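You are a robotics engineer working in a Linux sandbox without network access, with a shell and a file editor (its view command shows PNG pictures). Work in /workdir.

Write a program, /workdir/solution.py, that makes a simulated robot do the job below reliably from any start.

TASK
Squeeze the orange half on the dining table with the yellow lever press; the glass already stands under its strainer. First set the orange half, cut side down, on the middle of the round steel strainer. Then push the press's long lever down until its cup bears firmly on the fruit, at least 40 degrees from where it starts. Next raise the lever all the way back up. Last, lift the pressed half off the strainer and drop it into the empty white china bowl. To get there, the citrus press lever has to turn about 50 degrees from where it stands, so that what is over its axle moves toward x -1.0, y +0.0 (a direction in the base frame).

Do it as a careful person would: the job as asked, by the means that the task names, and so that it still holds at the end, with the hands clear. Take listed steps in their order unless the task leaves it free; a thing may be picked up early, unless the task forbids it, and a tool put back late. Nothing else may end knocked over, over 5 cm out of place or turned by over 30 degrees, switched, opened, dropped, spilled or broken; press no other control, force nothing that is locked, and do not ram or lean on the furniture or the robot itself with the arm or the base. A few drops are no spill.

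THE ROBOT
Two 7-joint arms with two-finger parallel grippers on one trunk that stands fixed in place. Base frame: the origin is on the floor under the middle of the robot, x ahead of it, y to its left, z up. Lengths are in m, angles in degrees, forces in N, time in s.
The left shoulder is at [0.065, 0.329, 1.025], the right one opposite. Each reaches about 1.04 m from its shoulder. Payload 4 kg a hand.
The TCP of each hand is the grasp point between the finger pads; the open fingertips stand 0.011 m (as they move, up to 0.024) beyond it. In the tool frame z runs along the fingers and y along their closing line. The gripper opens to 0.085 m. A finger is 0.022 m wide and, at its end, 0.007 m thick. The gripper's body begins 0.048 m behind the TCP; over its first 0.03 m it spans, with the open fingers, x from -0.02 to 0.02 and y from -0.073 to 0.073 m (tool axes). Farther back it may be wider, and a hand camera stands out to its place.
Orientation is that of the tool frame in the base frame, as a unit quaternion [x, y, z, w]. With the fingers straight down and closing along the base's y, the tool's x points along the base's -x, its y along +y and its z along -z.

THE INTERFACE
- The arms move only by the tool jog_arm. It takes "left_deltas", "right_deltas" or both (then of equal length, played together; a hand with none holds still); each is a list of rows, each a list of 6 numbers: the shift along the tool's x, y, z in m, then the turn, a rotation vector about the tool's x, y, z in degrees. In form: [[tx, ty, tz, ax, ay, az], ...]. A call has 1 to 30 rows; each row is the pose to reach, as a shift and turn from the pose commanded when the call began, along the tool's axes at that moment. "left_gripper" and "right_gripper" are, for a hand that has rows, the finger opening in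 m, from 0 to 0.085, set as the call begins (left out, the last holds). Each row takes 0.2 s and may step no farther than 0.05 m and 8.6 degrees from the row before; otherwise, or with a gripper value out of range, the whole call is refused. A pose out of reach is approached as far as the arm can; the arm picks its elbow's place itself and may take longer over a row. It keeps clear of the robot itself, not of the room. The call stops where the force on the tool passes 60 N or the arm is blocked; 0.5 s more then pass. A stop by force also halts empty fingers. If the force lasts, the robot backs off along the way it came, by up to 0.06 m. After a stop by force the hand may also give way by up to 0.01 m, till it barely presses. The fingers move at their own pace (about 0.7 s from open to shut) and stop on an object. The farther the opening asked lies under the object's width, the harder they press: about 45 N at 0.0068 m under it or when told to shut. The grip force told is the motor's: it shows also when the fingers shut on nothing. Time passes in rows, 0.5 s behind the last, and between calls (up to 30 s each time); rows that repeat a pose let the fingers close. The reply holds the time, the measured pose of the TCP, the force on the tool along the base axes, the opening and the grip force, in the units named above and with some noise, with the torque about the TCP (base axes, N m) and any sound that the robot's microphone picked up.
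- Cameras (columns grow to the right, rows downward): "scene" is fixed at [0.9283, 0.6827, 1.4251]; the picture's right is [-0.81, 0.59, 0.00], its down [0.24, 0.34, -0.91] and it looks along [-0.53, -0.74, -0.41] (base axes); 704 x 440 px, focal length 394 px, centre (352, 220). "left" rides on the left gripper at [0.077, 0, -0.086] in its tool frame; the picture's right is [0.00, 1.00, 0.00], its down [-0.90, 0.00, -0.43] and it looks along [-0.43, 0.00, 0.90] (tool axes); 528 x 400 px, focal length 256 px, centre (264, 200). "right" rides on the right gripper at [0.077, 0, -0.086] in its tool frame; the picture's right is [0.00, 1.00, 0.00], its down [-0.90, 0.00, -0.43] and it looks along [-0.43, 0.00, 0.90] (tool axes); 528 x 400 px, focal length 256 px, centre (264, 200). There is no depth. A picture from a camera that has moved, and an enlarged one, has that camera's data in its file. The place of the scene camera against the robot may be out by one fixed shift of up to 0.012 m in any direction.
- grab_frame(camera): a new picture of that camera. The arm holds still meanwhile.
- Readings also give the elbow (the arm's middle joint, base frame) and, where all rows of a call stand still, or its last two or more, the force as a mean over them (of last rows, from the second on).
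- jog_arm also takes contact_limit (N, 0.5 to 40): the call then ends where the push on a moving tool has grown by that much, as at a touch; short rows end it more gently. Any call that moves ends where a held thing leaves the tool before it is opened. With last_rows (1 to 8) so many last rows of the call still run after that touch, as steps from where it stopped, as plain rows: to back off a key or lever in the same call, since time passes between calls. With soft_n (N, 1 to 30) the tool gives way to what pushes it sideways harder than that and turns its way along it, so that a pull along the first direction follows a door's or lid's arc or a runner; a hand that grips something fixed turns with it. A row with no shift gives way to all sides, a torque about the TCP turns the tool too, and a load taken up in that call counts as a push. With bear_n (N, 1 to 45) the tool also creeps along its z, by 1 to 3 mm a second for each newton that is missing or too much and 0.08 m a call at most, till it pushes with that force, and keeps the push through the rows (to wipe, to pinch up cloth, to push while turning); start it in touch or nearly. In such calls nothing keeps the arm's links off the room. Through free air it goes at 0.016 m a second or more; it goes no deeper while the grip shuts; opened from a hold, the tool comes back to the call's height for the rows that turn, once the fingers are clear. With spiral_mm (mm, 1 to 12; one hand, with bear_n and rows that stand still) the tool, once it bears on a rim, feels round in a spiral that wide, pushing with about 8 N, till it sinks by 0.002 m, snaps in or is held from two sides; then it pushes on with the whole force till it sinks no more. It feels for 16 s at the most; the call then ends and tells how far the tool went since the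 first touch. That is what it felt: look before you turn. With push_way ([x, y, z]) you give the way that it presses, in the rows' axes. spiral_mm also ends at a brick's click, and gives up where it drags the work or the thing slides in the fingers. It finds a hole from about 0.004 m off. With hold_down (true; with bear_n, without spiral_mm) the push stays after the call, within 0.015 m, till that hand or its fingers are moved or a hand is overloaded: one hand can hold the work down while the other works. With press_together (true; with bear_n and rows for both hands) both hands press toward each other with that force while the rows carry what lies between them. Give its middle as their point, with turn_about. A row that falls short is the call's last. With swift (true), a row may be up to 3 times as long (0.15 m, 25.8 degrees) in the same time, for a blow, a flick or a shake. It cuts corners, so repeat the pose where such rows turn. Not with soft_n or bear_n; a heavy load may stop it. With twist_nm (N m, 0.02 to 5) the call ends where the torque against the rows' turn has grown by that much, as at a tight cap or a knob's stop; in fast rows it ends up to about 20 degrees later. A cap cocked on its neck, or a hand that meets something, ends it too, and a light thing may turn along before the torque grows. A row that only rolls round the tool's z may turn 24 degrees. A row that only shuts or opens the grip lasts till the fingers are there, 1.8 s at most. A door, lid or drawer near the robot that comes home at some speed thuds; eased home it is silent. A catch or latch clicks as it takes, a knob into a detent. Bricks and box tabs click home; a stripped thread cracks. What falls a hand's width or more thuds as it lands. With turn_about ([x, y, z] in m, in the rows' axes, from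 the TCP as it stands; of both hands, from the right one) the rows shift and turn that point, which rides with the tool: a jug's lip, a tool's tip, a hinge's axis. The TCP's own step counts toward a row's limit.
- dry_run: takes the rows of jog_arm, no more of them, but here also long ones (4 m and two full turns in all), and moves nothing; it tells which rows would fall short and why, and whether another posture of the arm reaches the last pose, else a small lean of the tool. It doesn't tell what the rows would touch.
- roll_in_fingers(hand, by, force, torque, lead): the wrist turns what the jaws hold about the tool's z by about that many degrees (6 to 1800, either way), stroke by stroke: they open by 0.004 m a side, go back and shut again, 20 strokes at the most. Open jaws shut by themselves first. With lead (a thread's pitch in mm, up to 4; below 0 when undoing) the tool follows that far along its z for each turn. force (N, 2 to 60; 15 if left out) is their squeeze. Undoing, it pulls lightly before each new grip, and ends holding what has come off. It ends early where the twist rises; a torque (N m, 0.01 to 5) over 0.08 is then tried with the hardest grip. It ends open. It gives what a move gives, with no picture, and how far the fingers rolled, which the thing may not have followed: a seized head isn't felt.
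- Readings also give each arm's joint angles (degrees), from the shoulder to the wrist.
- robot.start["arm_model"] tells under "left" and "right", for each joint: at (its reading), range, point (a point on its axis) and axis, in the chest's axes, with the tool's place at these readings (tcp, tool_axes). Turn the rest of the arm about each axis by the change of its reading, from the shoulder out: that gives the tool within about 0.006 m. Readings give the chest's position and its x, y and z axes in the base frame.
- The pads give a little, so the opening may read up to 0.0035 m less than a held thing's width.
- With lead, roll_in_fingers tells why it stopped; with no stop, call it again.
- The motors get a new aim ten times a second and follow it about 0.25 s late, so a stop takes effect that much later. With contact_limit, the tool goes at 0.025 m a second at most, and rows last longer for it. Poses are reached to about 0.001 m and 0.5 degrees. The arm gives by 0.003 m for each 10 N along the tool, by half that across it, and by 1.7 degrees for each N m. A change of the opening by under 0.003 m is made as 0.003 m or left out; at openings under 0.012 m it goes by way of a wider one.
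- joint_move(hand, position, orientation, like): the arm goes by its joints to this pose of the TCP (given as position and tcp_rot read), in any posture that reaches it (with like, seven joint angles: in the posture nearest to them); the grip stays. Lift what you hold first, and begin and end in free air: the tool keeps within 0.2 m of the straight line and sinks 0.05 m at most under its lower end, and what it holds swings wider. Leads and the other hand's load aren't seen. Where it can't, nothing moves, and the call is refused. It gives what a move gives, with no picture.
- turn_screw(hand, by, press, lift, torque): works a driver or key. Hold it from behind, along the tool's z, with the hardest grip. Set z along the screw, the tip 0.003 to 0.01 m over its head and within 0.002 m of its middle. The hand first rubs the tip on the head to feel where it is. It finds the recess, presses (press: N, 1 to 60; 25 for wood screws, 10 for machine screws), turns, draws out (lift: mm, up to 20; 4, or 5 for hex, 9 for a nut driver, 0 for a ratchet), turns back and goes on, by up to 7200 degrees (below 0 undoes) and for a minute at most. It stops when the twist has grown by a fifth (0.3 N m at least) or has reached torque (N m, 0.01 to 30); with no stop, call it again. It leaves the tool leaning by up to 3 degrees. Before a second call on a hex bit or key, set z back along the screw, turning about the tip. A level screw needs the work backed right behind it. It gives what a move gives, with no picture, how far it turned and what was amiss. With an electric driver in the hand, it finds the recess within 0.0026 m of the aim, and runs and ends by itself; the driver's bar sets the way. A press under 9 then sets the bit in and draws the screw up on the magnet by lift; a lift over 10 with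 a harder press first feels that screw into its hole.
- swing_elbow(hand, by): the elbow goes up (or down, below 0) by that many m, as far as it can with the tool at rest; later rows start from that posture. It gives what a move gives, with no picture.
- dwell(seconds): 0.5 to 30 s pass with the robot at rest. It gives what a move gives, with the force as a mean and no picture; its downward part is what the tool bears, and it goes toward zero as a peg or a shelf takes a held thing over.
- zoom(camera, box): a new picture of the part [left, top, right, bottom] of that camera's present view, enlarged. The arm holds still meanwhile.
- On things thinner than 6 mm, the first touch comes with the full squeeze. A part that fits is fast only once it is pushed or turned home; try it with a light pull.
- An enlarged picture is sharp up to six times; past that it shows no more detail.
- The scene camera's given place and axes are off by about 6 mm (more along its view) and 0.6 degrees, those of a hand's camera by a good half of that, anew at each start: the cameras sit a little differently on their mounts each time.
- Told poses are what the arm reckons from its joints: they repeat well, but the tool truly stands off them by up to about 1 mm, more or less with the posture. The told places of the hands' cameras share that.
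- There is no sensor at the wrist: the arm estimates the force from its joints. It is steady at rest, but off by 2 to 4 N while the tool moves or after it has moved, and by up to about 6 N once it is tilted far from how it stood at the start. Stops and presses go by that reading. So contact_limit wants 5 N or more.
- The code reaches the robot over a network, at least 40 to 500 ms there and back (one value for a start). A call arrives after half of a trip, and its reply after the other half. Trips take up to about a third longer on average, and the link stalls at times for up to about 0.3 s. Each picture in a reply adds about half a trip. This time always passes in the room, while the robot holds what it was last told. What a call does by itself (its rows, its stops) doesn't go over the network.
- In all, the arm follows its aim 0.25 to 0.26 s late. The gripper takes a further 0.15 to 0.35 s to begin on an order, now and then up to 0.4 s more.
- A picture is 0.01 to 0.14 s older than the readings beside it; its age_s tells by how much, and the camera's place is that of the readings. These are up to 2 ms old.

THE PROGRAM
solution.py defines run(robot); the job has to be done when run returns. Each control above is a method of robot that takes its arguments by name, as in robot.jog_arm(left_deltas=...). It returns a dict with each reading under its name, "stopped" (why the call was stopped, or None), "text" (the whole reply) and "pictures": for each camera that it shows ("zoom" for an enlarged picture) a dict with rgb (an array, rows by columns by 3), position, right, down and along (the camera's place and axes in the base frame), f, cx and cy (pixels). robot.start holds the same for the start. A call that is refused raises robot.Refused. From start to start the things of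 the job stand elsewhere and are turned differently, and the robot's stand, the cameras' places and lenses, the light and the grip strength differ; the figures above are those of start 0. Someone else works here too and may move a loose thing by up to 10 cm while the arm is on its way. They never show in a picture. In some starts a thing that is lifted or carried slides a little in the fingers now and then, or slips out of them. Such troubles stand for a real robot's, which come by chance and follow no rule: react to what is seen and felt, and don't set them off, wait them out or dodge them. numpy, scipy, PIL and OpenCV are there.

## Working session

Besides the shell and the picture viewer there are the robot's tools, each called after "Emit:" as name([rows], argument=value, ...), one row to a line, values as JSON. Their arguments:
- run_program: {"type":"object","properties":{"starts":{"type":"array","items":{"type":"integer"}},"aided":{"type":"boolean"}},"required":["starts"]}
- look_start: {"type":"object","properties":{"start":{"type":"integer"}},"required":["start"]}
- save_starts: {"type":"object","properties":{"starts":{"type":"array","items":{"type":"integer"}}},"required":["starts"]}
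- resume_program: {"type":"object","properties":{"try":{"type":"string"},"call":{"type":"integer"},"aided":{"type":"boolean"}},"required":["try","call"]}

Start 0 reads:
t: 0.0
left_position: [0.3736, 0.3355, 1.1291]
left_tcp_rot: [0.0, 1.0, 0.0, 0.0]
left_force: [0.0, 0.0, 0.0]
left_torque: [0.0, 0.0, 0.0]
left_gripper_width: 0.0851
left_grasp_force: 0.0
left_joint angles: [99.7, -22.5, 72.9, 92.9, 21.5, 93.7, 153.4]
left_elbow: [0.0959, 0.481, 1.4162]
right_position: [0.374, -0.3355, 1.1295]
right_tcp_rot: [0.0, 1.0, 0.0, 0.001]
right_force: [0.0, 0.0, 0.0]
right_torque: [0.0, 0.0, 0.0]
right_gripper_width: 0.0851
right_grasp_force: 0.0
right_joint angles: [104.3, -27.7, 70.1, 92.8, 26.1, 96.5, 146.6]
right_elbow: [0.1162, -0.5119, 1.4]
chest position: [0.0002, 0.0001, 1.0249]
chest axes: [[1.0, 0.0, 0.0], [0.0, 1.0, 0.0], [0.0, 0.0, 1.0]]
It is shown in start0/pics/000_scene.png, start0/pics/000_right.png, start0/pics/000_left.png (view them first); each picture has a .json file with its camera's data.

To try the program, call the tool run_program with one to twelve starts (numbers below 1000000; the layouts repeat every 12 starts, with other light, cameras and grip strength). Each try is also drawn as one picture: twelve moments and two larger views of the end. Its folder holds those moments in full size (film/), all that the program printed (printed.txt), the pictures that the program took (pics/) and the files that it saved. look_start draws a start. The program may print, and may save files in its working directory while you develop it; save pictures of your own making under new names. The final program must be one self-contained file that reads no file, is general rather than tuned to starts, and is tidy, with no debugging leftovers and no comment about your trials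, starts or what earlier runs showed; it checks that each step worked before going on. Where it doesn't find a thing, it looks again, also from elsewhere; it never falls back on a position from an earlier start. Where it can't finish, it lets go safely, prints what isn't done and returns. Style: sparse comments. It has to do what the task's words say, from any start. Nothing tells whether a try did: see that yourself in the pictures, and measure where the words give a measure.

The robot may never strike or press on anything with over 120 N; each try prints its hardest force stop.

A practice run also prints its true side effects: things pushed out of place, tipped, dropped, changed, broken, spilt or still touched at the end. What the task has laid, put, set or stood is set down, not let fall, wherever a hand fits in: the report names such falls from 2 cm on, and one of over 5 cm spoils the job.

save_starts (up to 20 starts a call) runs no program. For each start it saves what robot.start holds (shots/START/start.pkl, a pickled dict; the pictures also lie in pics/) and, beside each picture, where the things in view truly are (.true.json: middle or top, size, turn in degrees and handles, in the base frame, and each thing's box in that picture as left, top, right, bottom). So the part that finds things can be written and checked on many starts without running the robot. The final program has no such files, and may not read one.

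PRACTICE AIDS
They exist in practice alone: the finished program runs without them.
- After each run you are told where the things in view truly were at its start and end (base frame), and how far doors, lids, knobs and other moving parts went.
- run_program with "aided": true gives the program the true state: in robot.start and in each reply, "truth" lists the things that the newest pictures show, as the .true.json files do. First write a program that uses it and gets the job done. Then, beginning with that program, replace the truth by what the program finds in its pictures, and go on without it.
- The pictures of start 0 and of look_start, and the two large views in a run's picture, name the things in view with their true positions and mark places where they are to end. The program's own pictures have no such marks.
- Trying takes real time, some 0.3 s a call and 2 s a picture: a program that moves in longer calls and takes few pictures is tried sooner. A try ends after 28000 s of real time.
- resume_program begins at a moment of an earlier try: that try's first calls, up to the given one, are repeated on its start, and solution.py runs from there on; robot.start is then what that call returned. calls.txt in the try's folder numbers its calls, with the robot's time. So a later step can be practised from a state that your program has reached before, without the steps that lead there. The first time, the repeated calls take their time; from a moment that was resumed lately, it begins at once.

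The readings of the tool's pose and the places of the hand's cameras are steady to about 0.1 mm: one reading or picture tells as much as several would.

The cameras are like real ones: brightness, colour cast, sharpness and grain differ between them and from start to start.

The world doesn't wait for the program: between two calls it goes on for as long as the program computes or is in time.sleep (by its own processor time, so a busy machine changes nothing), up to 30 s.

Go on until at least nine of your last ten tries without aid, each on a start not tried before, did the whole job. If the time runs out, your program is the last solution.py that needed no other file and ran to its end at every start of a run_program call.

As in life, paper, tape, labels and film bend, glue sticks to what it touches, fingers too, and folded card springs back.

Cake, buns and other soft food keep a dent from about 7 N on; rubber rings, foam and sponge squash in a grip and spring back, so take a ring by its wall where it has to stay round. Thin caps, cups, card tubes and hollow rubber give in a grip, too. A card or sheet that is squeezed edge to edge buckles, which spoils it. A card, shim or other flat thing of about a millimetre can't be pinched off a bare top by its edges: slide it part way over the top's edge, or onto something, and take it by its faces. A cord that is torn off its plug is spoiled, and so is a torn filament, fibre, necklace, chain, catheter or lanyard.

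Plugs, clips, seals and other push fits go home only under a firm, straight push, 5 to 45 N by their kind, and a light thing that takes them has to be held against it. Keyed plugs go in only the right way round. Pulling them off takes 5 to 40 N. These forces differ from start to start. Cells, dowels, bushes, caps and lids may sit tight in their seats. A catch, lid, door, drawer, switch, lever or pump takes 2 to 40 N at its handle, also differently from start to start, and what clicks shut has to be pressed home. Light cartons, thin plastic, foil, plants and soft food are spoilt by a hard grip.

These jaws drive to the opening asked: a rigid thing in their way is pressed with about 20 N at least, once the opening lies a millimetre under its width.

```bash
cd /workdir; ls -laR . | head -50; cat start0/pics/*.json; nproc; free -g; python3 -V; pip list 2>/dev/null
```

```text
.:
total 16
drwxr-xr-x  4 agent agent 4096 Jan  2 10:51 .
drwxr-xr-x 22 root  root  4096 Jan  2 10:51 ..
drwxr-xr-x  2 agent agent 4096 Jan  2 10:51 pics
drwxr-xr-x  3 agent agent 4096 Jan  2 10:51 start0

./pics:
total 8
drwxr-xr-x 2 agent agent 4096 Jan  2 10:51 .
drwxr-xr-x 4 agent agent 4096 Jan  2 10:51 ..

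./start0:
total 12
drwxr-xr-x 3 agent agent 4096 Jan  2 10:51 .
drwxr-xr-x 4 agent agent 4096 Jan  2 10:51 ..
drwxr-xr-x 2 agent agent 4096 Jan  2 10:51 pics

./start0/pics:
total 1088
drwxr-xr-x 2 agent agent   4096 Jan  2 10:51 .
drwxr-xr-x 3 agent agent   4096 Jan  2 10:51 ..
-rw-r--r-- 1 agent agent    195 Jan  1  1970 000_left.json
-rw-r--r-- 1 agent agent 290993 Jan  1  1970 000_left.png
-rw-r--r-- 1 agent agent    197 Jan  1  1970 000_right.json
-rw-r--r-- 1 agent agent 303990 Jan  1  1970 000_right.png
-rw-r--r-- 1 agent agent    198 Jan  1  1970 000_scene.json
-rw-r--r-- 1 agent agent 488715 Jan  1  1970 000_scene.png
{"position": [0.2952, 0.3353, 1.2149], "right": [0.0017, 1.0, 0.0002], "down": [0.9021, -0.0016, 0.4314], "along": [0.4314, -0.0005, -0.9021], "f": 255.9, "cx": 264.0, "cy": 200.0, "age_s": 0.11}{"position": [0.2974, -0.3351, 1.2155], "right": [0.0013, 1.0, 0.0005], "down": [0.9019, -0.0014, 0.4319], "along": [0.4319, -0.0001, -0.9019], "f": 255.9, "cx": 264.0, "cy": 200.0, "age_s": 0.096}{"position": [0.9283, 0.6827, 1.4251], "right": [-0.8094, 0.5873, 0.0], "down": [0.2433, 0.3353, -0.9101], "along": [-0.5345, -0.7366, -0.4143], "f": 393.9, "cx": 352.0, "cy": 220.0, "age_s": 0.107}2
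               total        used        free      shared  buff/cache   available
Mem:               3           0           3           0           0           3
Swap:              0           0           0
Python 3.13.15
```

View /workdir/start0/pics/000_scene.png

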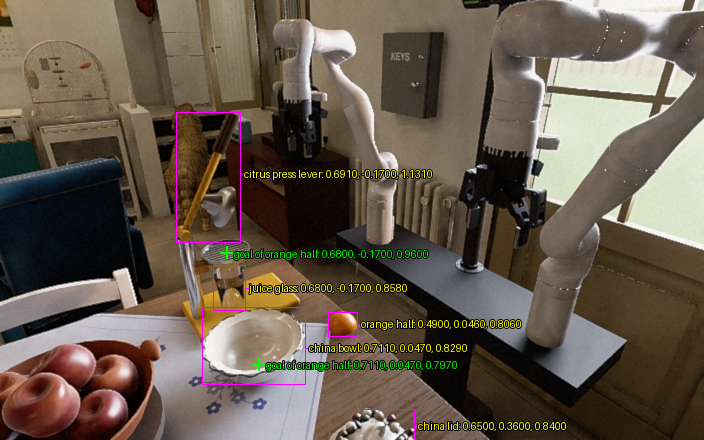

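View /workdir/start0/pics/000_right.png

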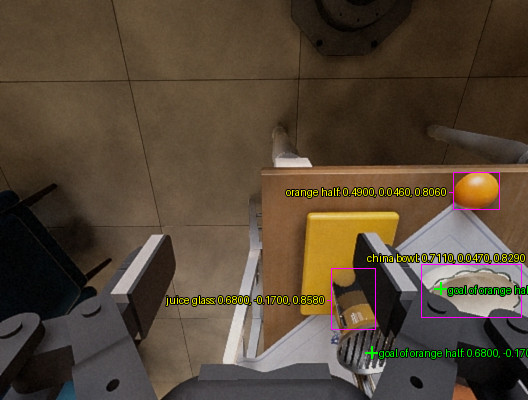

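View /workdir/start0/pics/000_left.png

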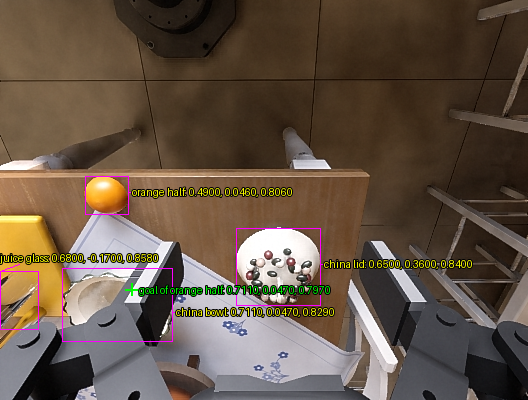

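Emit:
save_starts(starts=[0,1,2,3,4,5,6,7,8,9,10,11,12,13,14,15,16,17,18,19])

```text
shots/0: start.pkl, pics/000_scene.true.json, pics/000_right.true.json, pics/000_left.true.json
shots/1: start.pkl, pics/000_scene.true.json, pics/000_right.true.json, pics/000_left.true.json
shots/2: start.pkl, pics/000_scene.true.json, pics/000_right.true.json, pics/000_left.true.json
shots/3: start.pkl, pics/000_scene.true.json, pics/000_right.true.json, pics/000_left.true.json
shots/4: start.pkl, pics/000_scene.true.json, pics/000_right.true.json, pics/000_left.true.json
shots/5: start.pkl, pics/000_scene.true.json, pics/000_right.true.json, pics/000_left.true.json
shots/6: start.pkl, pics/000_scene.true.json, pics/000_right.true.json, pics/000_left.true.json
shots/7: start.pkl, pics/000_scene.true.json, pics/000_right.true.json, pics/000_left.true.json
shots/8: start.pkl, pics/000_scene.true.json, pics/000_right.true.json, pics/000_left.true.json
shots/9: start.pkl, pics/000_scene.true.json, pics/000_right.true.json, pics/000_left.true.json
shots/10: start.pkl, pics/000_scene.true.json, pics/000_right.true.json, pics/000_left.true.json
shots/11: start.pkl, pics/000_scene.true.json, pics/000_right.true.json, pics/000_left.true.json
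shots/12: start.pkl, pics/000_scene.true.json, pics/000_right.true.json, pics/000_left.true.json
shots/13: start.pkl, pics/000_scene.true.json, pics/000_right.true.json, pics/000_left.true.json
shots/14: start.pkl, pics/000_scene.true.json, pics/000_right.true.json, pics/000_left.true.json
shots/15: start.pkl, pics/000_scene.true.json, pics/000_right.true.json, pics/000_left.true.json
shots/16: start.pkl, pics/000_scene.true.json, pics/000_right.true.json, pics/000_left.true.json
shots/17: start.pkl, pics/000_scene.true.json, pics/000_right.true.json, pics/000_left.true.json
shots/18: start.pkl, pics/000_scene.true.json, pics/000_right.true.json, pics/000_left.true.json
shots/19: start.pkl, pics/000_scene.true.json, pics/000_right.true.json, pics/000_left.true.json
```

```bash
cd /workdir; ls -R shots/0; cat shots/0/pics/000_scene.true.json; python3 -c "
import pickle,numpy as np
s=pickle.load(open('shots/0/start.pkl','rb'))
for k,v in s.items():
    if k=='pictures':
        for c,p in v.items(): print(c,{a:(b if a!='rgb' else b.shape) for a,b in p.items()})
    else: print(k,repr(v))
import scipy,cv2,PIL;print(np.__version__,scipy.__version__,cv2.__version__,PIL.__version__)
try:
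    import matplotlib;print('mpl')
except Exception as e: print(e)
"
```

```text
shots/0:
pics
start.pkl

shots/0/pics:
000_left.json
000_left.png
000_left.true.json
000_right.json
000_right.png
000_right.true.json
000_scene.json
000_scene.png
000_scene.true.json
{"time_s": 0.0, "things": [{"name": "orange half", "centre": [0.49, 0.046, 0.806], "size": [0.072, 0.072, 0.032], "yaw": -8.0, "tilt": 0, "foot_top_z": [0.79, 0.822], "box": [328, 312, 357, 336]}, {"name": "citrus press strainer", "top": [0.68, -0.17, 0.96], "size": [0.1, 0.1], "yaw": -90.0}, {"name": "citrus press lever", "centre": [0.691, -0.17, 1.131], "handles": [[0.64, -0.17, 1.244]], "moves": "turns", "axis": [0.0, -1.0, 0.0], "pivot": [0.765, -0.17, 1.033], "now": 0.5, "shut_open": [0.0, 60.0], "box": [176, 112, 240, 242]}, {"name": "china bowl", "centre": [0.711, 0.047, 0.829], "size": [0.196, 0.196, 0.077], "yaw": -169.0, "tilt": 0, "foot_top_z": [0.79, 0.868], "box": [202, 307, 305, 384]}, {"name": "china lid", "centre": [0.65, 0.36, 0.84], "size": [0.176, 0.176, 0.099], "yaw": -180.0, "tilt": 0, "foot_top_z": [0.79, 0.889], "handles": [[0.65, 0.36, 0.882]], "box": [329, 409, 414, 440]}, {"name": "juice glass", "centre": [0.68, -0.17, 0.858], "size": [0.072, 0.068, 0.095], "yaw": 180.0, "tilt": 0, "foot_top_z": [0.81, 0.905], "box": [213, 265, 245, 310]}]}stopped None
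text 't: 0.0\nleft_position: [0.3736, 0.3355, 1.1291]\nleft_tcp_rot: [0.0, 1.0, 0.0, 0.0]\nleft_force: [0.0, 0.0, 0.0]\nleft_torque: [0.0, 0.0, 0.0]\nleft_gripper_width: 0.0851\nleft_grasp_force: 0.0\nleft_joint angles: [99.7, -22.5, 72.9, 92.9, 21.5, 93.7, 153.4]\nleft_elbow: [0.0959, 0.481, 1.4162]\nright_position: [0.374, -0.3355, 1.1295]\nright_tcp_rot: [0.0, 1.0, 0.0, 0.001]\nright_force: [0.0, 0.0, 0.0]\nright_torque: [0.0, 0.0, 0.0]\nright_gripper_width: 0.0851\nright_grasp_force: 0.0\nright_joint angles: [104.3, -27.7, 70.1, 92.8, 26.1, 96.5, 146.6]\nright_elbow: [0.1162, -0.5119, 1.4]\nchest position: [0.0002, 0.0001, 1.0249]\nchest axes: [[1.0, 0.0, 0.0], [0.0, 1.0, 0.0], [0.0, 0.0, 1.0]]'
t 0.0
left_position [0.3736, 0.3355, 1.1291]
left_tcp_rot [0.0, 1.0, 0.0, 0.0]
left_force [0.0, 0.0, 0.0]
left_torque [0.0, 0.0, 0.0]
left_gripper_width 0.0851
left_grasp_force 0.0
left_joint angles [99.7, -22.5, 72.9, 92.9, 21.5, 93.7, 153.4]
left_elbow [0.0959, 0.481, 1.4162]
right_position [0.374, -0.3355, 1.1295]
right_tcp_rot [0.0, 1.0, 0.0, 0.001]
right_force [0.0, 0.0, 0.0]
right_torque [0.0, 0.0, 0.0]
right_gripper_width 0.0851
right_grasp_force 0.0
right_joint angles [104.3, -27.7, 70.1, 92.8, 26.1, 96.5, 146.6]
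right_elbow [0.1162, -0.5119, 1.4]
chest position [0.0002, 0.0001, 1.0249]
chest axes [[1.0, 0.0, 0.0], [0.0, 1.0, 0.0], [0.0, 0.0, 1.0]]
scene {'position': array([0.9283, 0.6827, 1.4251]), 'right': array([-0.8094,  0.5873,  0.    ]), 'down': array([ 0.2433,  0.3353, -0.9101]), 'along': array([-0.5345, -0.7366, -0.4143]), 'f': 393.9, 'cx': 352.0, 'cy': 220.0, 'age_s': 0.107, 'rgb': (440, 704, 3)}
right {'position': array([ 0.2974, -0.3351,  1.2155]), 'right': array([1.3e-03, 1.0e+00, 5.0e-04]), 'down': array([ 0.9019, -0.0014,  0.4319]), 'along': array([ 4.319e-01, -1.000e-04, -9.019e-01]), 'f': 255.9, 'cx': 264.0, 'cy': 200.0, 'age_s': 0.096, 'rgb': (400, 528, 3)}
left {'position': array([0.2952, 0.3353, 1.2149]), 'right': array([1.7e-03, 1.0e+00, 2.0e-04]), 'down': array([ 0.9021, -0.0016,  0.4314]), 'along': array([ 4.314e-01, -5.000e-04, -9.021e-01]), 'f': 255.9, 'cx': 264.0, 'cy': 200.0, 'age_s': 0.11, 'rgb': (400, 528, 3)}
arm_model {'left': {'at': [99.72, -22.5, 72.94, 92.9, 21.53, 93.74, 153.43], 'range': [[-175.0, 175.0], [-126.0, 126.0], [-175.0, 175.0], [2.0, 145.0], [-175.0, 175.0], [-117.0, 117.0], [-175.0, 175.0]], 'point': [[0.06, 0.33, -0.1284], [0.0653, 0.3291, 0.0], [0.0852, 0.4074, 0.1944], [0.096, 0.4815, 0.3911], [0.2791, 0.3831, 0.407], [0.3736, 0.3355, 0.414], [0.3735, 0.3354, 0.2465]], 'axis': [[0.0, 0.0, -1.0], [0.9856, -0.1689, 0.0], [0.0646, 0.3772, 0.9239], [0.4383, 0.821, -0.3659], [0.8921, -0.4471, 0.0654], [0.4481, 0.894, 0.0003], [0.0004, 0.0001, -1.0]], 'slides': [False, False, False, False, False, False, False], 'tcp': [0.3736, 0.3354, 0.1045], 'tool_axes': [[-1.0, 0.0008, -0.0004], [0.0008, 1.0, 0.0001], [0.0004, 0.0001, -1.0]]}, 'right': {'at': [104.26, -27.69, 70.08, 92.84, 26.11, 96.5, 146.64], 'range': [[-175.0, 175.0], [-126.0, 126.0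], [-175.0, 175.0], [2.0, 145.0], [-175.0, 175.0], [-117.0, 117.0], [-175.0, 175.0]], 'point': [[0.06, -0.33, -0.1284], [0.0652, -0.3287, 0.0], [0.0955, -0.4219, 0.1863], [0.1162, -0.512, 0.3754], [0.2858, -0.3936, 0.402], [0.3736, -0.3357, 0.4141], [0.3737, -0.3355, 0.2466]], 'axis': [[0.0, 0.0, 1.0], [-0.9692, -0.2464, 0.0], [-0.1145, 0.4504, -0.8855], [-0.5354, 0.7228, 0.4369], [-0.8301, -0.5457, -0.1143], [-0.5493, 0.8356, -0.0002], [-0.0011, -0.0004, 1.0]], 'slides': [False, False, False, False, False, False, False], 'tcp': [0.3738, -0.3354, 0.1046], 'tool_axes': [[-1.0, 0.0007, -0.0011], [0.0007, 1.0, 0.0004], [0.0011, 0.0004, -1.0]]}}
2.3.5 1.16.1 4.12.0 12.3.0
No module named 'matplotlib'
```

```bash
cd /workdir; mkdir -p dev v; cat > dev/mont.py <<'E'
import sys,pickle,numpy as np,cv2
def load(i): return pickle.load(open(f'/workdir/shots/{i}/start.pkl','rb'))
def grid(ims,n):
    h=max(i.shape[0] for i in ims);w=max(i.shape[1] for i in ims)
    rows=(len(ims)+n-1)//n
    o=np.zeros((h*rows,w*n,3),np.uint8)
    for k,i in enumerate(ims): o[k//n*h:k//n*h+i.shape[0],k%n*w:k%n*w+i.shape[1]]=i
    return o
def save(p,im): cv2.imwrite(p,im[...,::-1])
def lab(im,t):
    im=np.ascontiguousarray(im).copy();cv2.putText(im,str(t),(5,20),0,0.7,(0,255,0),2);return im
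if __name__=='__main__':
    save('v/a.png',grid([lab(load(i)['pictures']['scene']['rgb'],i) for i in range(6)],2))
    save('v/b.png',grid([lab(load(i)['pictures']['scene']['rgb'],i) for i in range(6,12)],2))
E
python3 dev/mont.py
```

```text
(no output)
```

View /workdir/v/a.png

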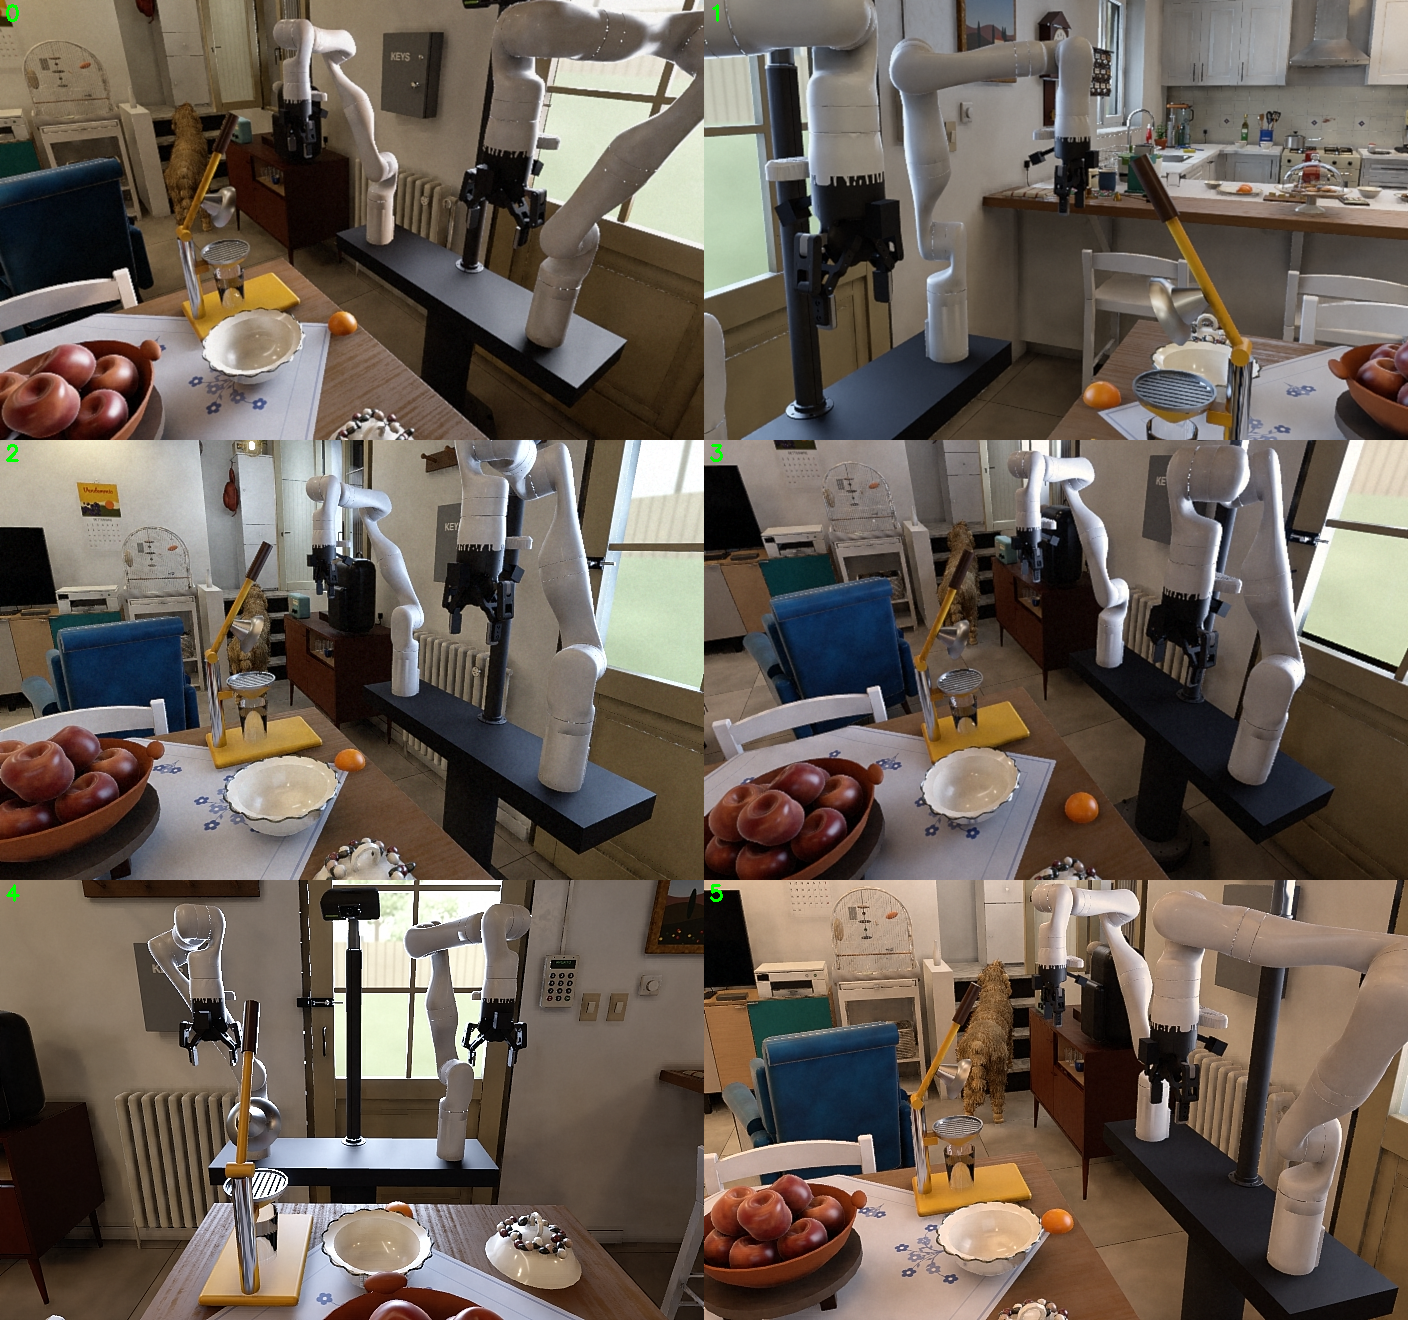

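View /workdir/v/b.png

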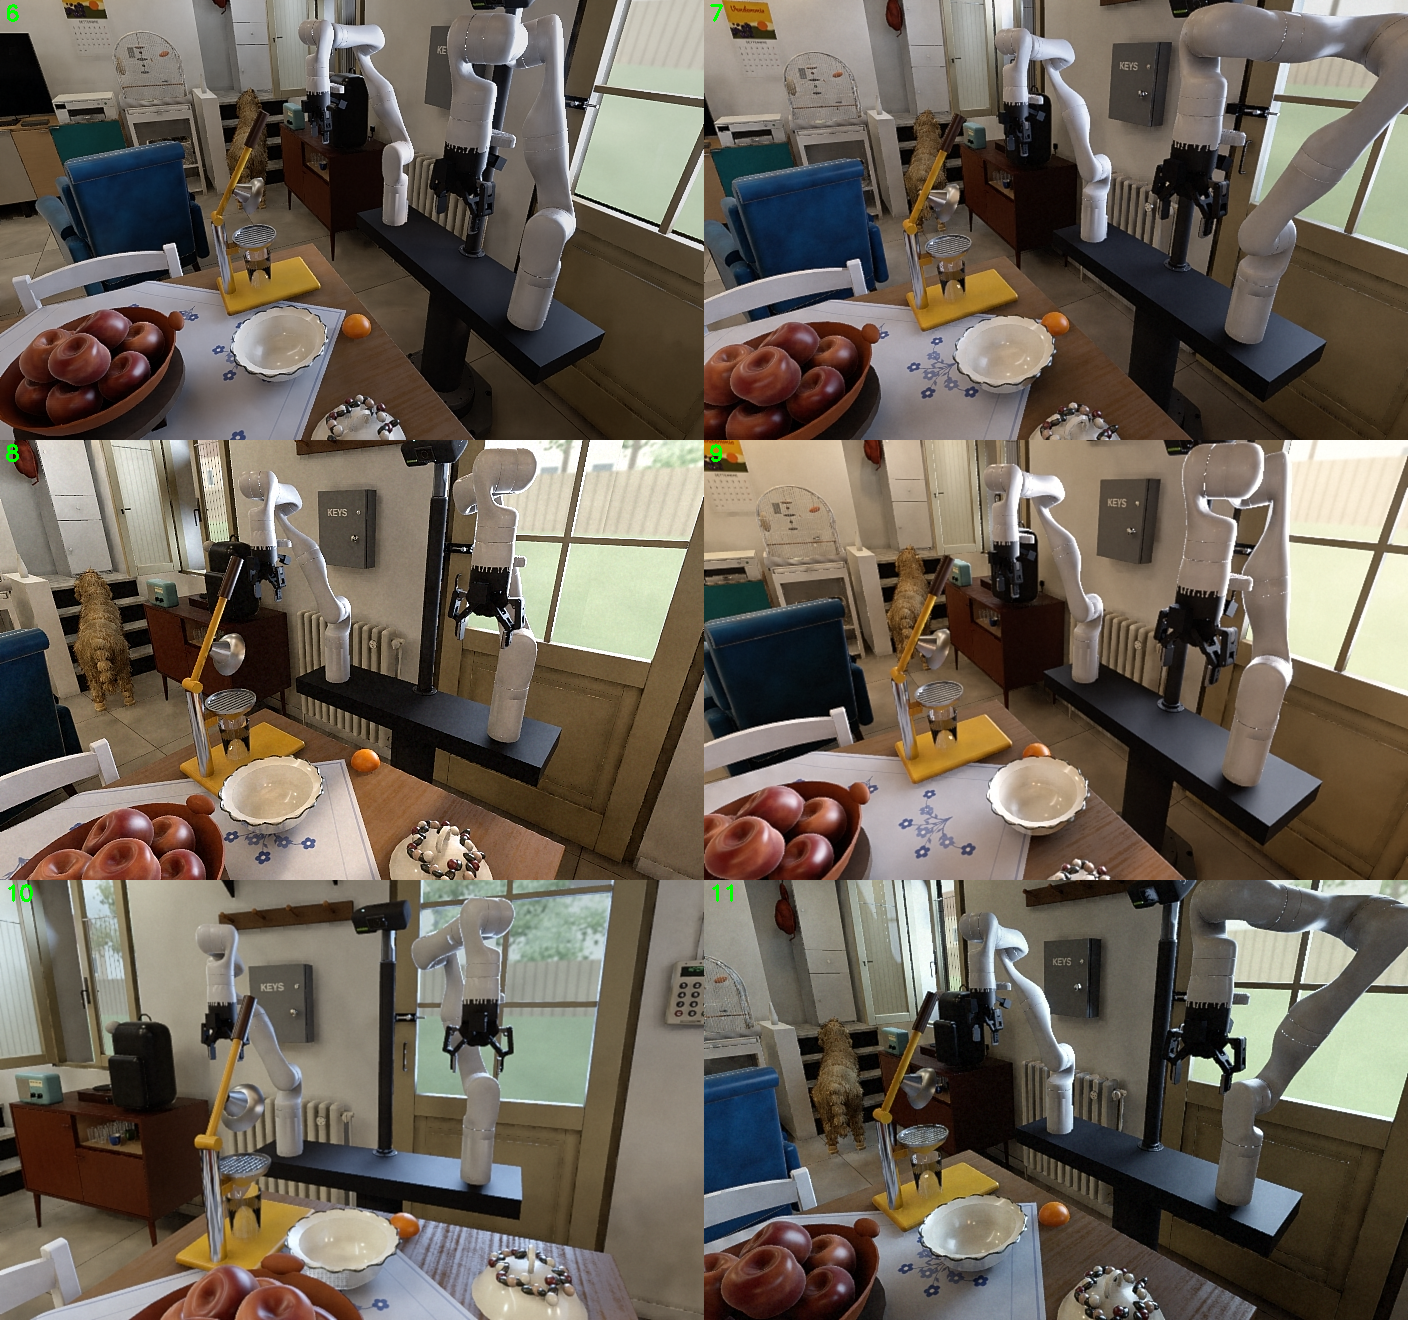

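```bash
cd /workdir; cat > dev/truth.py <<'E'
import json,glob
def truth(i):
    d={}
    for f in glob.glob(f'/workdir/shots/{i}/pics/*.true.json'):
        for t in json.load(open(f))['things']:
            d[t['name']]={k:v for k,v in t.items() if k!='box'}
    return d
if __name__=='__main__':
    from mont import load
    for i in range(20):
        d=truth(i);s=load(i)
        print('---',i,s['left_position'],s['right_position'],s['chest position'],s['pictures']['scene']['position'],s['pictures']['scene']['f'],s['pictures']['left']['f'])
        for k,v in sorted(d.items()):
            if 'lever' in k: print('  L',v['centre'],v['handles'],v['axis'],v['pivot'],v['now'],v['shut_open'])
            elif 'strainer' in k: print('  S',v['top'],v['size'],v['yaw'])
            elif i<12 or 'orange' in k: print('  ',k,v['centre'],v['size'],v['foot_top_z'],v['tilt'])
E
python3 dev/truth.py
```

```text
--- 0 [0.3736, 0.3355, 1.1291] [0.374, -0.3355, 1.1295] [0.0002, 0.0001, 1.0249] [0.9283 0.6827 1.4251] 393.9 255.9
   china bowl [0.711, 0.047, 0.829] [0.196, 0.196, 0.077] [0.79, 0.868] 0
   china lid [0.65, 0.36, 0.84] [0.176, 0.176, 0.099] [0.79, 0.889] 0
  L [0.691, -0.17, 1.131] [[0.64, -0.17, 1.244]] [0.0, -1.0, 0.0] [0.765, -0.17, 1.033] 0.5 [0.0, 60.0]
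  S [0.68, -0.17, 0.96] [0.1, 0.1] -90.0
   juice glass [0.68, -0.17, 0.858] [0.072, 0.068, 0.095] [0.81, 0.905] 0
   orange half [0.49, 0.046, 0.806] [0.072, 0.072, 0.032] [0.79, 0.822] 0
--- 1 [0.374, 0.335, 1.1295] [0.3733, -0.3354, 1.1295] [-0.0001, -0.0002, 1.0247] [ 0.8266 -0.8351  1.3566] 604.4 255.9
   china bowl [0.677, 0.255, 0.829] [0.196, 0.196, 0.077] [0.79, 0.868] 0
   china lid [0.65, 0.46, 0.84] [0.176, 0.176, 0.099] [0.79, 0.889] 0
  L [0.691, -0.07, 1.131] [[0.64, -0.07, 1.244]] [0.0, -1.0, 0.0] [0.765, -0.07, 1.033] 0.5 [0.0, 60.0]
  S [0.68, -0.07, 0.96] [0.1, 0.1] -90.0
   orange half [0.499, 0.177, 0.806] [0.072, 0.072, 0.032] [0.79, 0.822] 0
--- 2 [0.3738, 0.3353, 1.1296] [0.3733, -0.3357, 1.1291] [-0.0001, -0.0, 1.0246] [0.8781 0.8651 1.2775] 400.2 255.9
   china bowl [0.699, 0.239, 0.829] [0.196, 0.196, 0.077] [0.79, 0.868] 0
   china lid [0.65, 0.46, 0.84] [0.176, 0.176, 0.099] [0.79, 0.889] 0
  L [0.691, -0.07, 1.131] [[0.64, -0.07, 1.244]] [0.0, -1.0, 0.0] [0.765, -0.07, 1.033] 0.5 [0.0, 60.0]
  S [0.68, -0.07, 0.96] [0.1, 0.1] -90.0
   orange half [0.505, 0.115, 0.806] [0.072, 0.072, 0.032] [0.79, 0.823] 0
--- 3 [0.3727, 0.335, 1.1286] [0.3736, -0.3349, 1.1292] [0.0001, -0.0001, 1.0246] [0.8161 0.7776 1.463 ] 383.8 255.9
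   china bowl [0.725, 0.169, 0.829] [0.196, 0.196, 0.077] [0.79, 0.868] 0
   china lid [0.65, 0.46, 0.84] [0.176, 0.176, 0.099] [0.79, 0.889] 0
  L [0.691, -0.07, 1.131] [[0.64, -0.07, 1.244]] [0.0, -1.0, 0.0] [0.765, -0.07, 1.033] 0.5 [0.0, 60.0]
  S [0.68, -0.07, 0.96] [0.1, 0.1] -90.0
   orange half [0.522, 0.283, 0.806] [0.072, 0.072, 0.032] [0.79, 0.822] 0
--- 4 [0.3741, 0.3358, 1.1295] [0.3736, -0.3353, 1.1294] [0.0001, 0.0002, 1.0247] [1.3492 0.0139 1.323 ] 406.7 255.9
   china bowl [0.701, 0.049, 0.829] [0.196, 0.196, 0.077] [0.79, 0.868] 0
   china lid [0.65, 0.36, 0.84] [0.176, 0.176, 0.099] [0.79, 0.889] 0
  L [0.691, -0.17, 1.131] [[0.64, -0.17, 1.244]] [0.0, -1.0, 0.0] [0.765, -0.17, 1.033] 0.5 [0.0, 60.0]
  S [0.68, -0.17, 0.96] [0.1, 0.1] -90.0
   juice glass [0.68, -0.17, 0.858] [0.072, 0.068, 0.095] [0.81, 0.905] 0
   orange half [0.509, 0.108, 0.806] [0.072, 0.072, 0.032] [0.79, 0.822] 0
--- 5 [0.3736, 0.3356, 1.1288] [0.3734, -0.3356, 1.1292] [-0.0, 0.0002, 1.0248] [0.8271 1.1504 1.4929] 584.7 255.9
   china bowl [0.665, 0.21, 0.829] [0.196, 0.196, 0.077] [0.79, 0.868] 0
   china lid [0.65, 0.46, 0.84] [0.176, 0.176, 0.099] [0.79, 0.889] 0
  L [0.691, -0.07, 1.131] [[0.64, -0.07, 1.244]] [0.0, -1.0, 0.0] [0.765, -0.07, 1.033] 0.5 [0.0, 60.0]
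  S [0.68, -0.07, 0.96] [0.1, 0.1] -90.0
   orange half [0.505, 0.124, 0.806] [0.072, 0.072, 0.032] [0.79, 0.823] 0
--- 6 [0.3733, 0.3346, 1.1292] [0.3727, -0.3356, 1.1289] [0.0001, -0.0001, 1.0249] [0.851  0.8064 1.4548] 375.7 255.9
   china bowl [0.709, 0.215, 0.829] [0.196, 0.196, 0.077] [0.79, 0.868] 0
   china lid [0.65, 0.46, 0.84] [0.176, 0.176, 0.099] [0.79, 0.889] 0
  L [0.691, -0.07, 1.131] [[0.64, -0.07, 1.244]] [0.0, -1.0, 0.0] [0.765, -0.07, 1.033] 0.5 [0.0, 60.0]
  S [0.68, -0.07, 0.96] [0.1, 0.1] -90.0
   orange half [0.513, 0.195, 0.806] [0.072, 0.072, 0.032] [0.79, 0.822] 0
--- 7 [0.3734, 0.3356, 1.1292] [0.3738, -0.336, 1.1293] [0.0002, 0.0001, 1.0248] [0.8986 0.7503 1.398 ] 381.6 255.9
   china bowl [0.669, 0.184, 0.829] [0.196, 0.196, 0.077] [0.79, 0.868] 0
   china lid [0.65, 0.41, 0.84] [0.176, 0.176, 0.099] [0.79, 0.889] 0
  L [0.691, -0.12, 1.131] [[0.64, -0.12, 1.244]] [0.0, -1.0, 0.0] [0.765, -0.12, 1.033] 0.5 [0.0, 60.0]
  S [0.68, -0.12, 0.96] [0.1, 0.1] -90.0
   orange half [0.502, 0.104, 0.806] [0.072, 0.072, 0.032] [0.79, 0.822] 0
--- 8 [0.3737, 0.3351, 1.1291] [0.3733, -0.336, 1.1294] [-0.0, 0.0, 1.0248] [1.1202 0.5832 1.3737] 382.2 255.9
   china bowl [0.741, 0.086, 0.829] [0.196, 0.196, 0.077] [0.79, 0.868] 0
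   china lid [0.65, 0.41, 0.84] [0.176, 0.176, 0.099] [0.79, 0.889] 0
  L [0.691, -0.12, 1.131] [[0.64, -0.12, 1.244]] [0.0, -1.0, 0.0] [0.765, -0.12, 1.033] 0.5 [0.0, 60.0]
  S [0.68, -0.12, 0.96] [0.1, 0.1] -90.0
   orange half [0.485, 0.126, 0.806] [0.072, 0.072, 0.032] [0.79, 0.822] 0
--- 9 [0.3739, 0.3357, 1.1298] [0.374, -0.3357, 1.1292] [0.0, -0.0001, 1.0249] [0.9078 0.7014 1.417 ] 378.2 255.9
   china bowl [0.595, 0.193, 0.829] [0.196, 0.196, 0.077] [0.789, 0.868] 0
   china lid [0.65, 0.41, 0.84] [0.176, 0.176, 0.099] [0.79, 0.889] 0
  L [0.691, -0.12, 1.131] [[0.641, -0.12, 1.244]] [0.0, -1.0, 0.0] [0.765, -0.12, 1.033] 0.5 [0.0, 60.0]
  S [0.68, -0.12, 0.96] [0.1, 0.1] -90.0
   orange half [0.498, 0.028, 0.806] [0.072, 0.072, 0.032] [0.79, 0.822] 0
--- 10 [0.3729, 0.3353, 1.1289] [0.3742, -0.335, 1.1298] [-0.0002, -0.0002, 1.0248] [1.2997 0.4124 1.2575] 404.8 255.9
   china bowl [0.697, 0.152, 0.829] [0.196, 0.196, 0.077] [0.79, 0.868] 0
   china lid [0.65, 0.46, 0.84] [0.176, 0.176, 0.099] [0.79, 0.889] 0
  L [0.691, -0.07, 1.131] [[0.64, -0.07, 1.244]] [0.0, -1.0, 0.0] [0.765, -0.07, 1.033] 0.5 [0.0, 60.0]
  S [0.68, -0.07, 0.96] [0.1, 0.1] -90.0
   orange half [0.509, 0.215, 0.806] [0.072, 0.072, 0.032] [0.79, 0.822] 0
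--- 11 [0.3736, 0.3353, 1.1294] [0.3741, -0.3356, 1.1296] [-0.0001, -0.0001, 1.0248] [1.065  0.6343 1.3338] 391.8 255.9
   china bowl [0.714, 0.077, 0.829] [0.196, 0.196, 0.077] [0.79, 0.868] 0
   china lid [0.65, 0.36, 0.84] [0.176, 0.176, 0.099] [0.79, 0.889] 0
  L [0.691, -0.17, 1.131] [[0.64, -0.17, 1.244]] [0.0, -1.0, 0.0] [0.765, -0.17, 1.033] 0.5 [0.0, 60.0]
  S [0.68, -0.17, 0.96] [0.1, 0.1] -90.0
   juice glass [0.68, -0.17, 0.858] [0.072, 0.068, 0.095] [0.81, 0.905] 0
   orange half [0.517, 0.097, 0.806] [0.072, 0.072, 0.032] [0.79, 0.822] 0
--- 12 [0.3741, 0.3347, 1.1297] [0.3732, -0.3359, 1.1291] [0.0, -0.0, 1.0247] [0.9472 0.7297 1.2358] 429.0 255.9
  L [0.691, -0.17, 1.131] [[0.64, -0.17, 1.244]] [0.0, -1.0, 0.0] [0.765, -0.17, 1.033] 0.5 [0.0, 60.0]
  S [0.68, -0.17, 0.96] [0.1, 0.1] -90.0
   orange half [0.49, 0.046, 0.806] [0.072, 0.072, 0.032] [0.79, 0.822] 0
--- 13 [0.3734, 0.3355, 1.129] [0.3735, -0.3357, 1.1288] [0.0, -0.0001, 1.0248] [1.2025 0.5587 1.4296] 384.6 255.9
  L [0.691, -0.07, 1.131] [[0.64, -0.07, 1.244]] [0.0, -1.0, 0.0] [0.765, -0.07, 1.033] 0.5 [0.0, 60.0]
  S [0.68, -0.07, 0.96] [0.1, 0.1] -90.0
   orange half [0.499, 0.177, 0.806] [0.072, 0.072, 0.032] [0.79, 0.822] 0
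--- 14 [0.3739, 0.3357, 1.1295] [0.3737, -0.3352, 1.1293] [0.0001, -0.0, 1.0248] [0.8426 0.8121 1.4864] 373.6 255.9
  L [0.691, -0.07, 1.131] [[0.64, -0.07, 1.244]] [0.0, -1.0, 0.0] [0.765, -0.07, 1.033] 0.5 [0.0, 60.0]
  S [0.68, -0.07, 0.96] [0.1, 0.1] -90.0
   orange half [0.505, 0.115, 0.806] [0.072, 0.072, 0.032] [0.79, 0.823] 0
--- 15 [0.3743, 0.3352, 1.13] [0.3735, -0.3357, 1.129] [-0.0001, 0.0001, 1.0249] [0.9817 0.7125 1.4353] 373.9 255.9
  L [0.691, -0.07, 1.131] [[0.64, -0.07, 1.244]] [0.0, -1.0, 0.0] [0.765, -0.07, 1.033] 0.5 [0.0, 60.0]
  S [0.68, -0.07, 0.96] [0.1, 0.1] -90.0
   orange half [0.522, 0.283, 0.806] [0.072, 0.072, 0.032] [0.79, 0.822] 0
--- 16 [0.3741, 0.3353, 1.1296] [0.3734, -0.3363, 1.1291] [-0.0001, 0.0001, 1.0247] [1.2173 0.4303 1.3497] 386.5 255.9
  L [0.691, -0.17, 1.131] [[0.64, -0.17, 1.244]] [0.0, -1.0, 0.0] [0.765, -0.17, 1.033] 0.5 [0.0, 60.0]
  S [0.68, -0.17, 0.96] [0.1, 0.1] -90.0
   orange half [0.509, 0.108, 0.806] [0.072, 0.072, 0.032] [0.79, 0.822] 0
--- 17 [0.3739, 0.3352, 1.1293] [0.3736, -0.3355, 1.129] [-0.0001, 0.0, 1.0247] [ 0.6114 -0.861   1.3637] 587.2 255.9
  L [0.691, -0.07, 1.131] [[0.64, -0.07, 1.244]] [0.0, -1.0, 0.0] [0.765, -0.07, 1.033] 0.5 [0.0, 60.0]
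  S [0.68, -0.07, 0.96] [0.1, 0.1] -90.0
   orange half [0.505, 0.124, 0.806] [0.072, 0.072, 0.032] [0.79, 0.823] 0
--- 18 [0.3737, 0.3349, 1.1293] [0.3735, -0.3353, 1.1293] [0.0001, -0.0, 1.0248] [ 0.756  -0.8511  1.4167] 604.4 255.9
  L [0.691, -0.07, 1.131] [[0.64, -0.07, 1.244]] [0.0, -1.0, 0.0] [0.765, -0.07, 1.033] 0.5 [0.0, 60.0]
  S [0.68, -0.07, 0.96] [0.1, 0.1] -90.0
   orange half [0.513, 0.195, 0.806] [0.072, 0.072, 0.032] [0.79, 0.822] 0
--- 19 [0.3733, 0.3353, 1.1293] [0.3739, -0.3354, 1.1294] [0.0, 0.0, 1.0249] [1.3222 0.2635 1.3718] 412.0 255.9
  L [0.691, -0.12, 1.131] [[0.64, -0.12, 1.244]] [0.0, -1.0, 0.0] [0.765, -0.12, 1.033] 0.5 [0.0, 60.0]
  S [0.68, -0.12, 0.96] [0.1, 0.1] -90.0
   orange half [0.502, 0.104, 0.806] [0.072, 0.072, 0.032] [0.79, 0.822] 0
```

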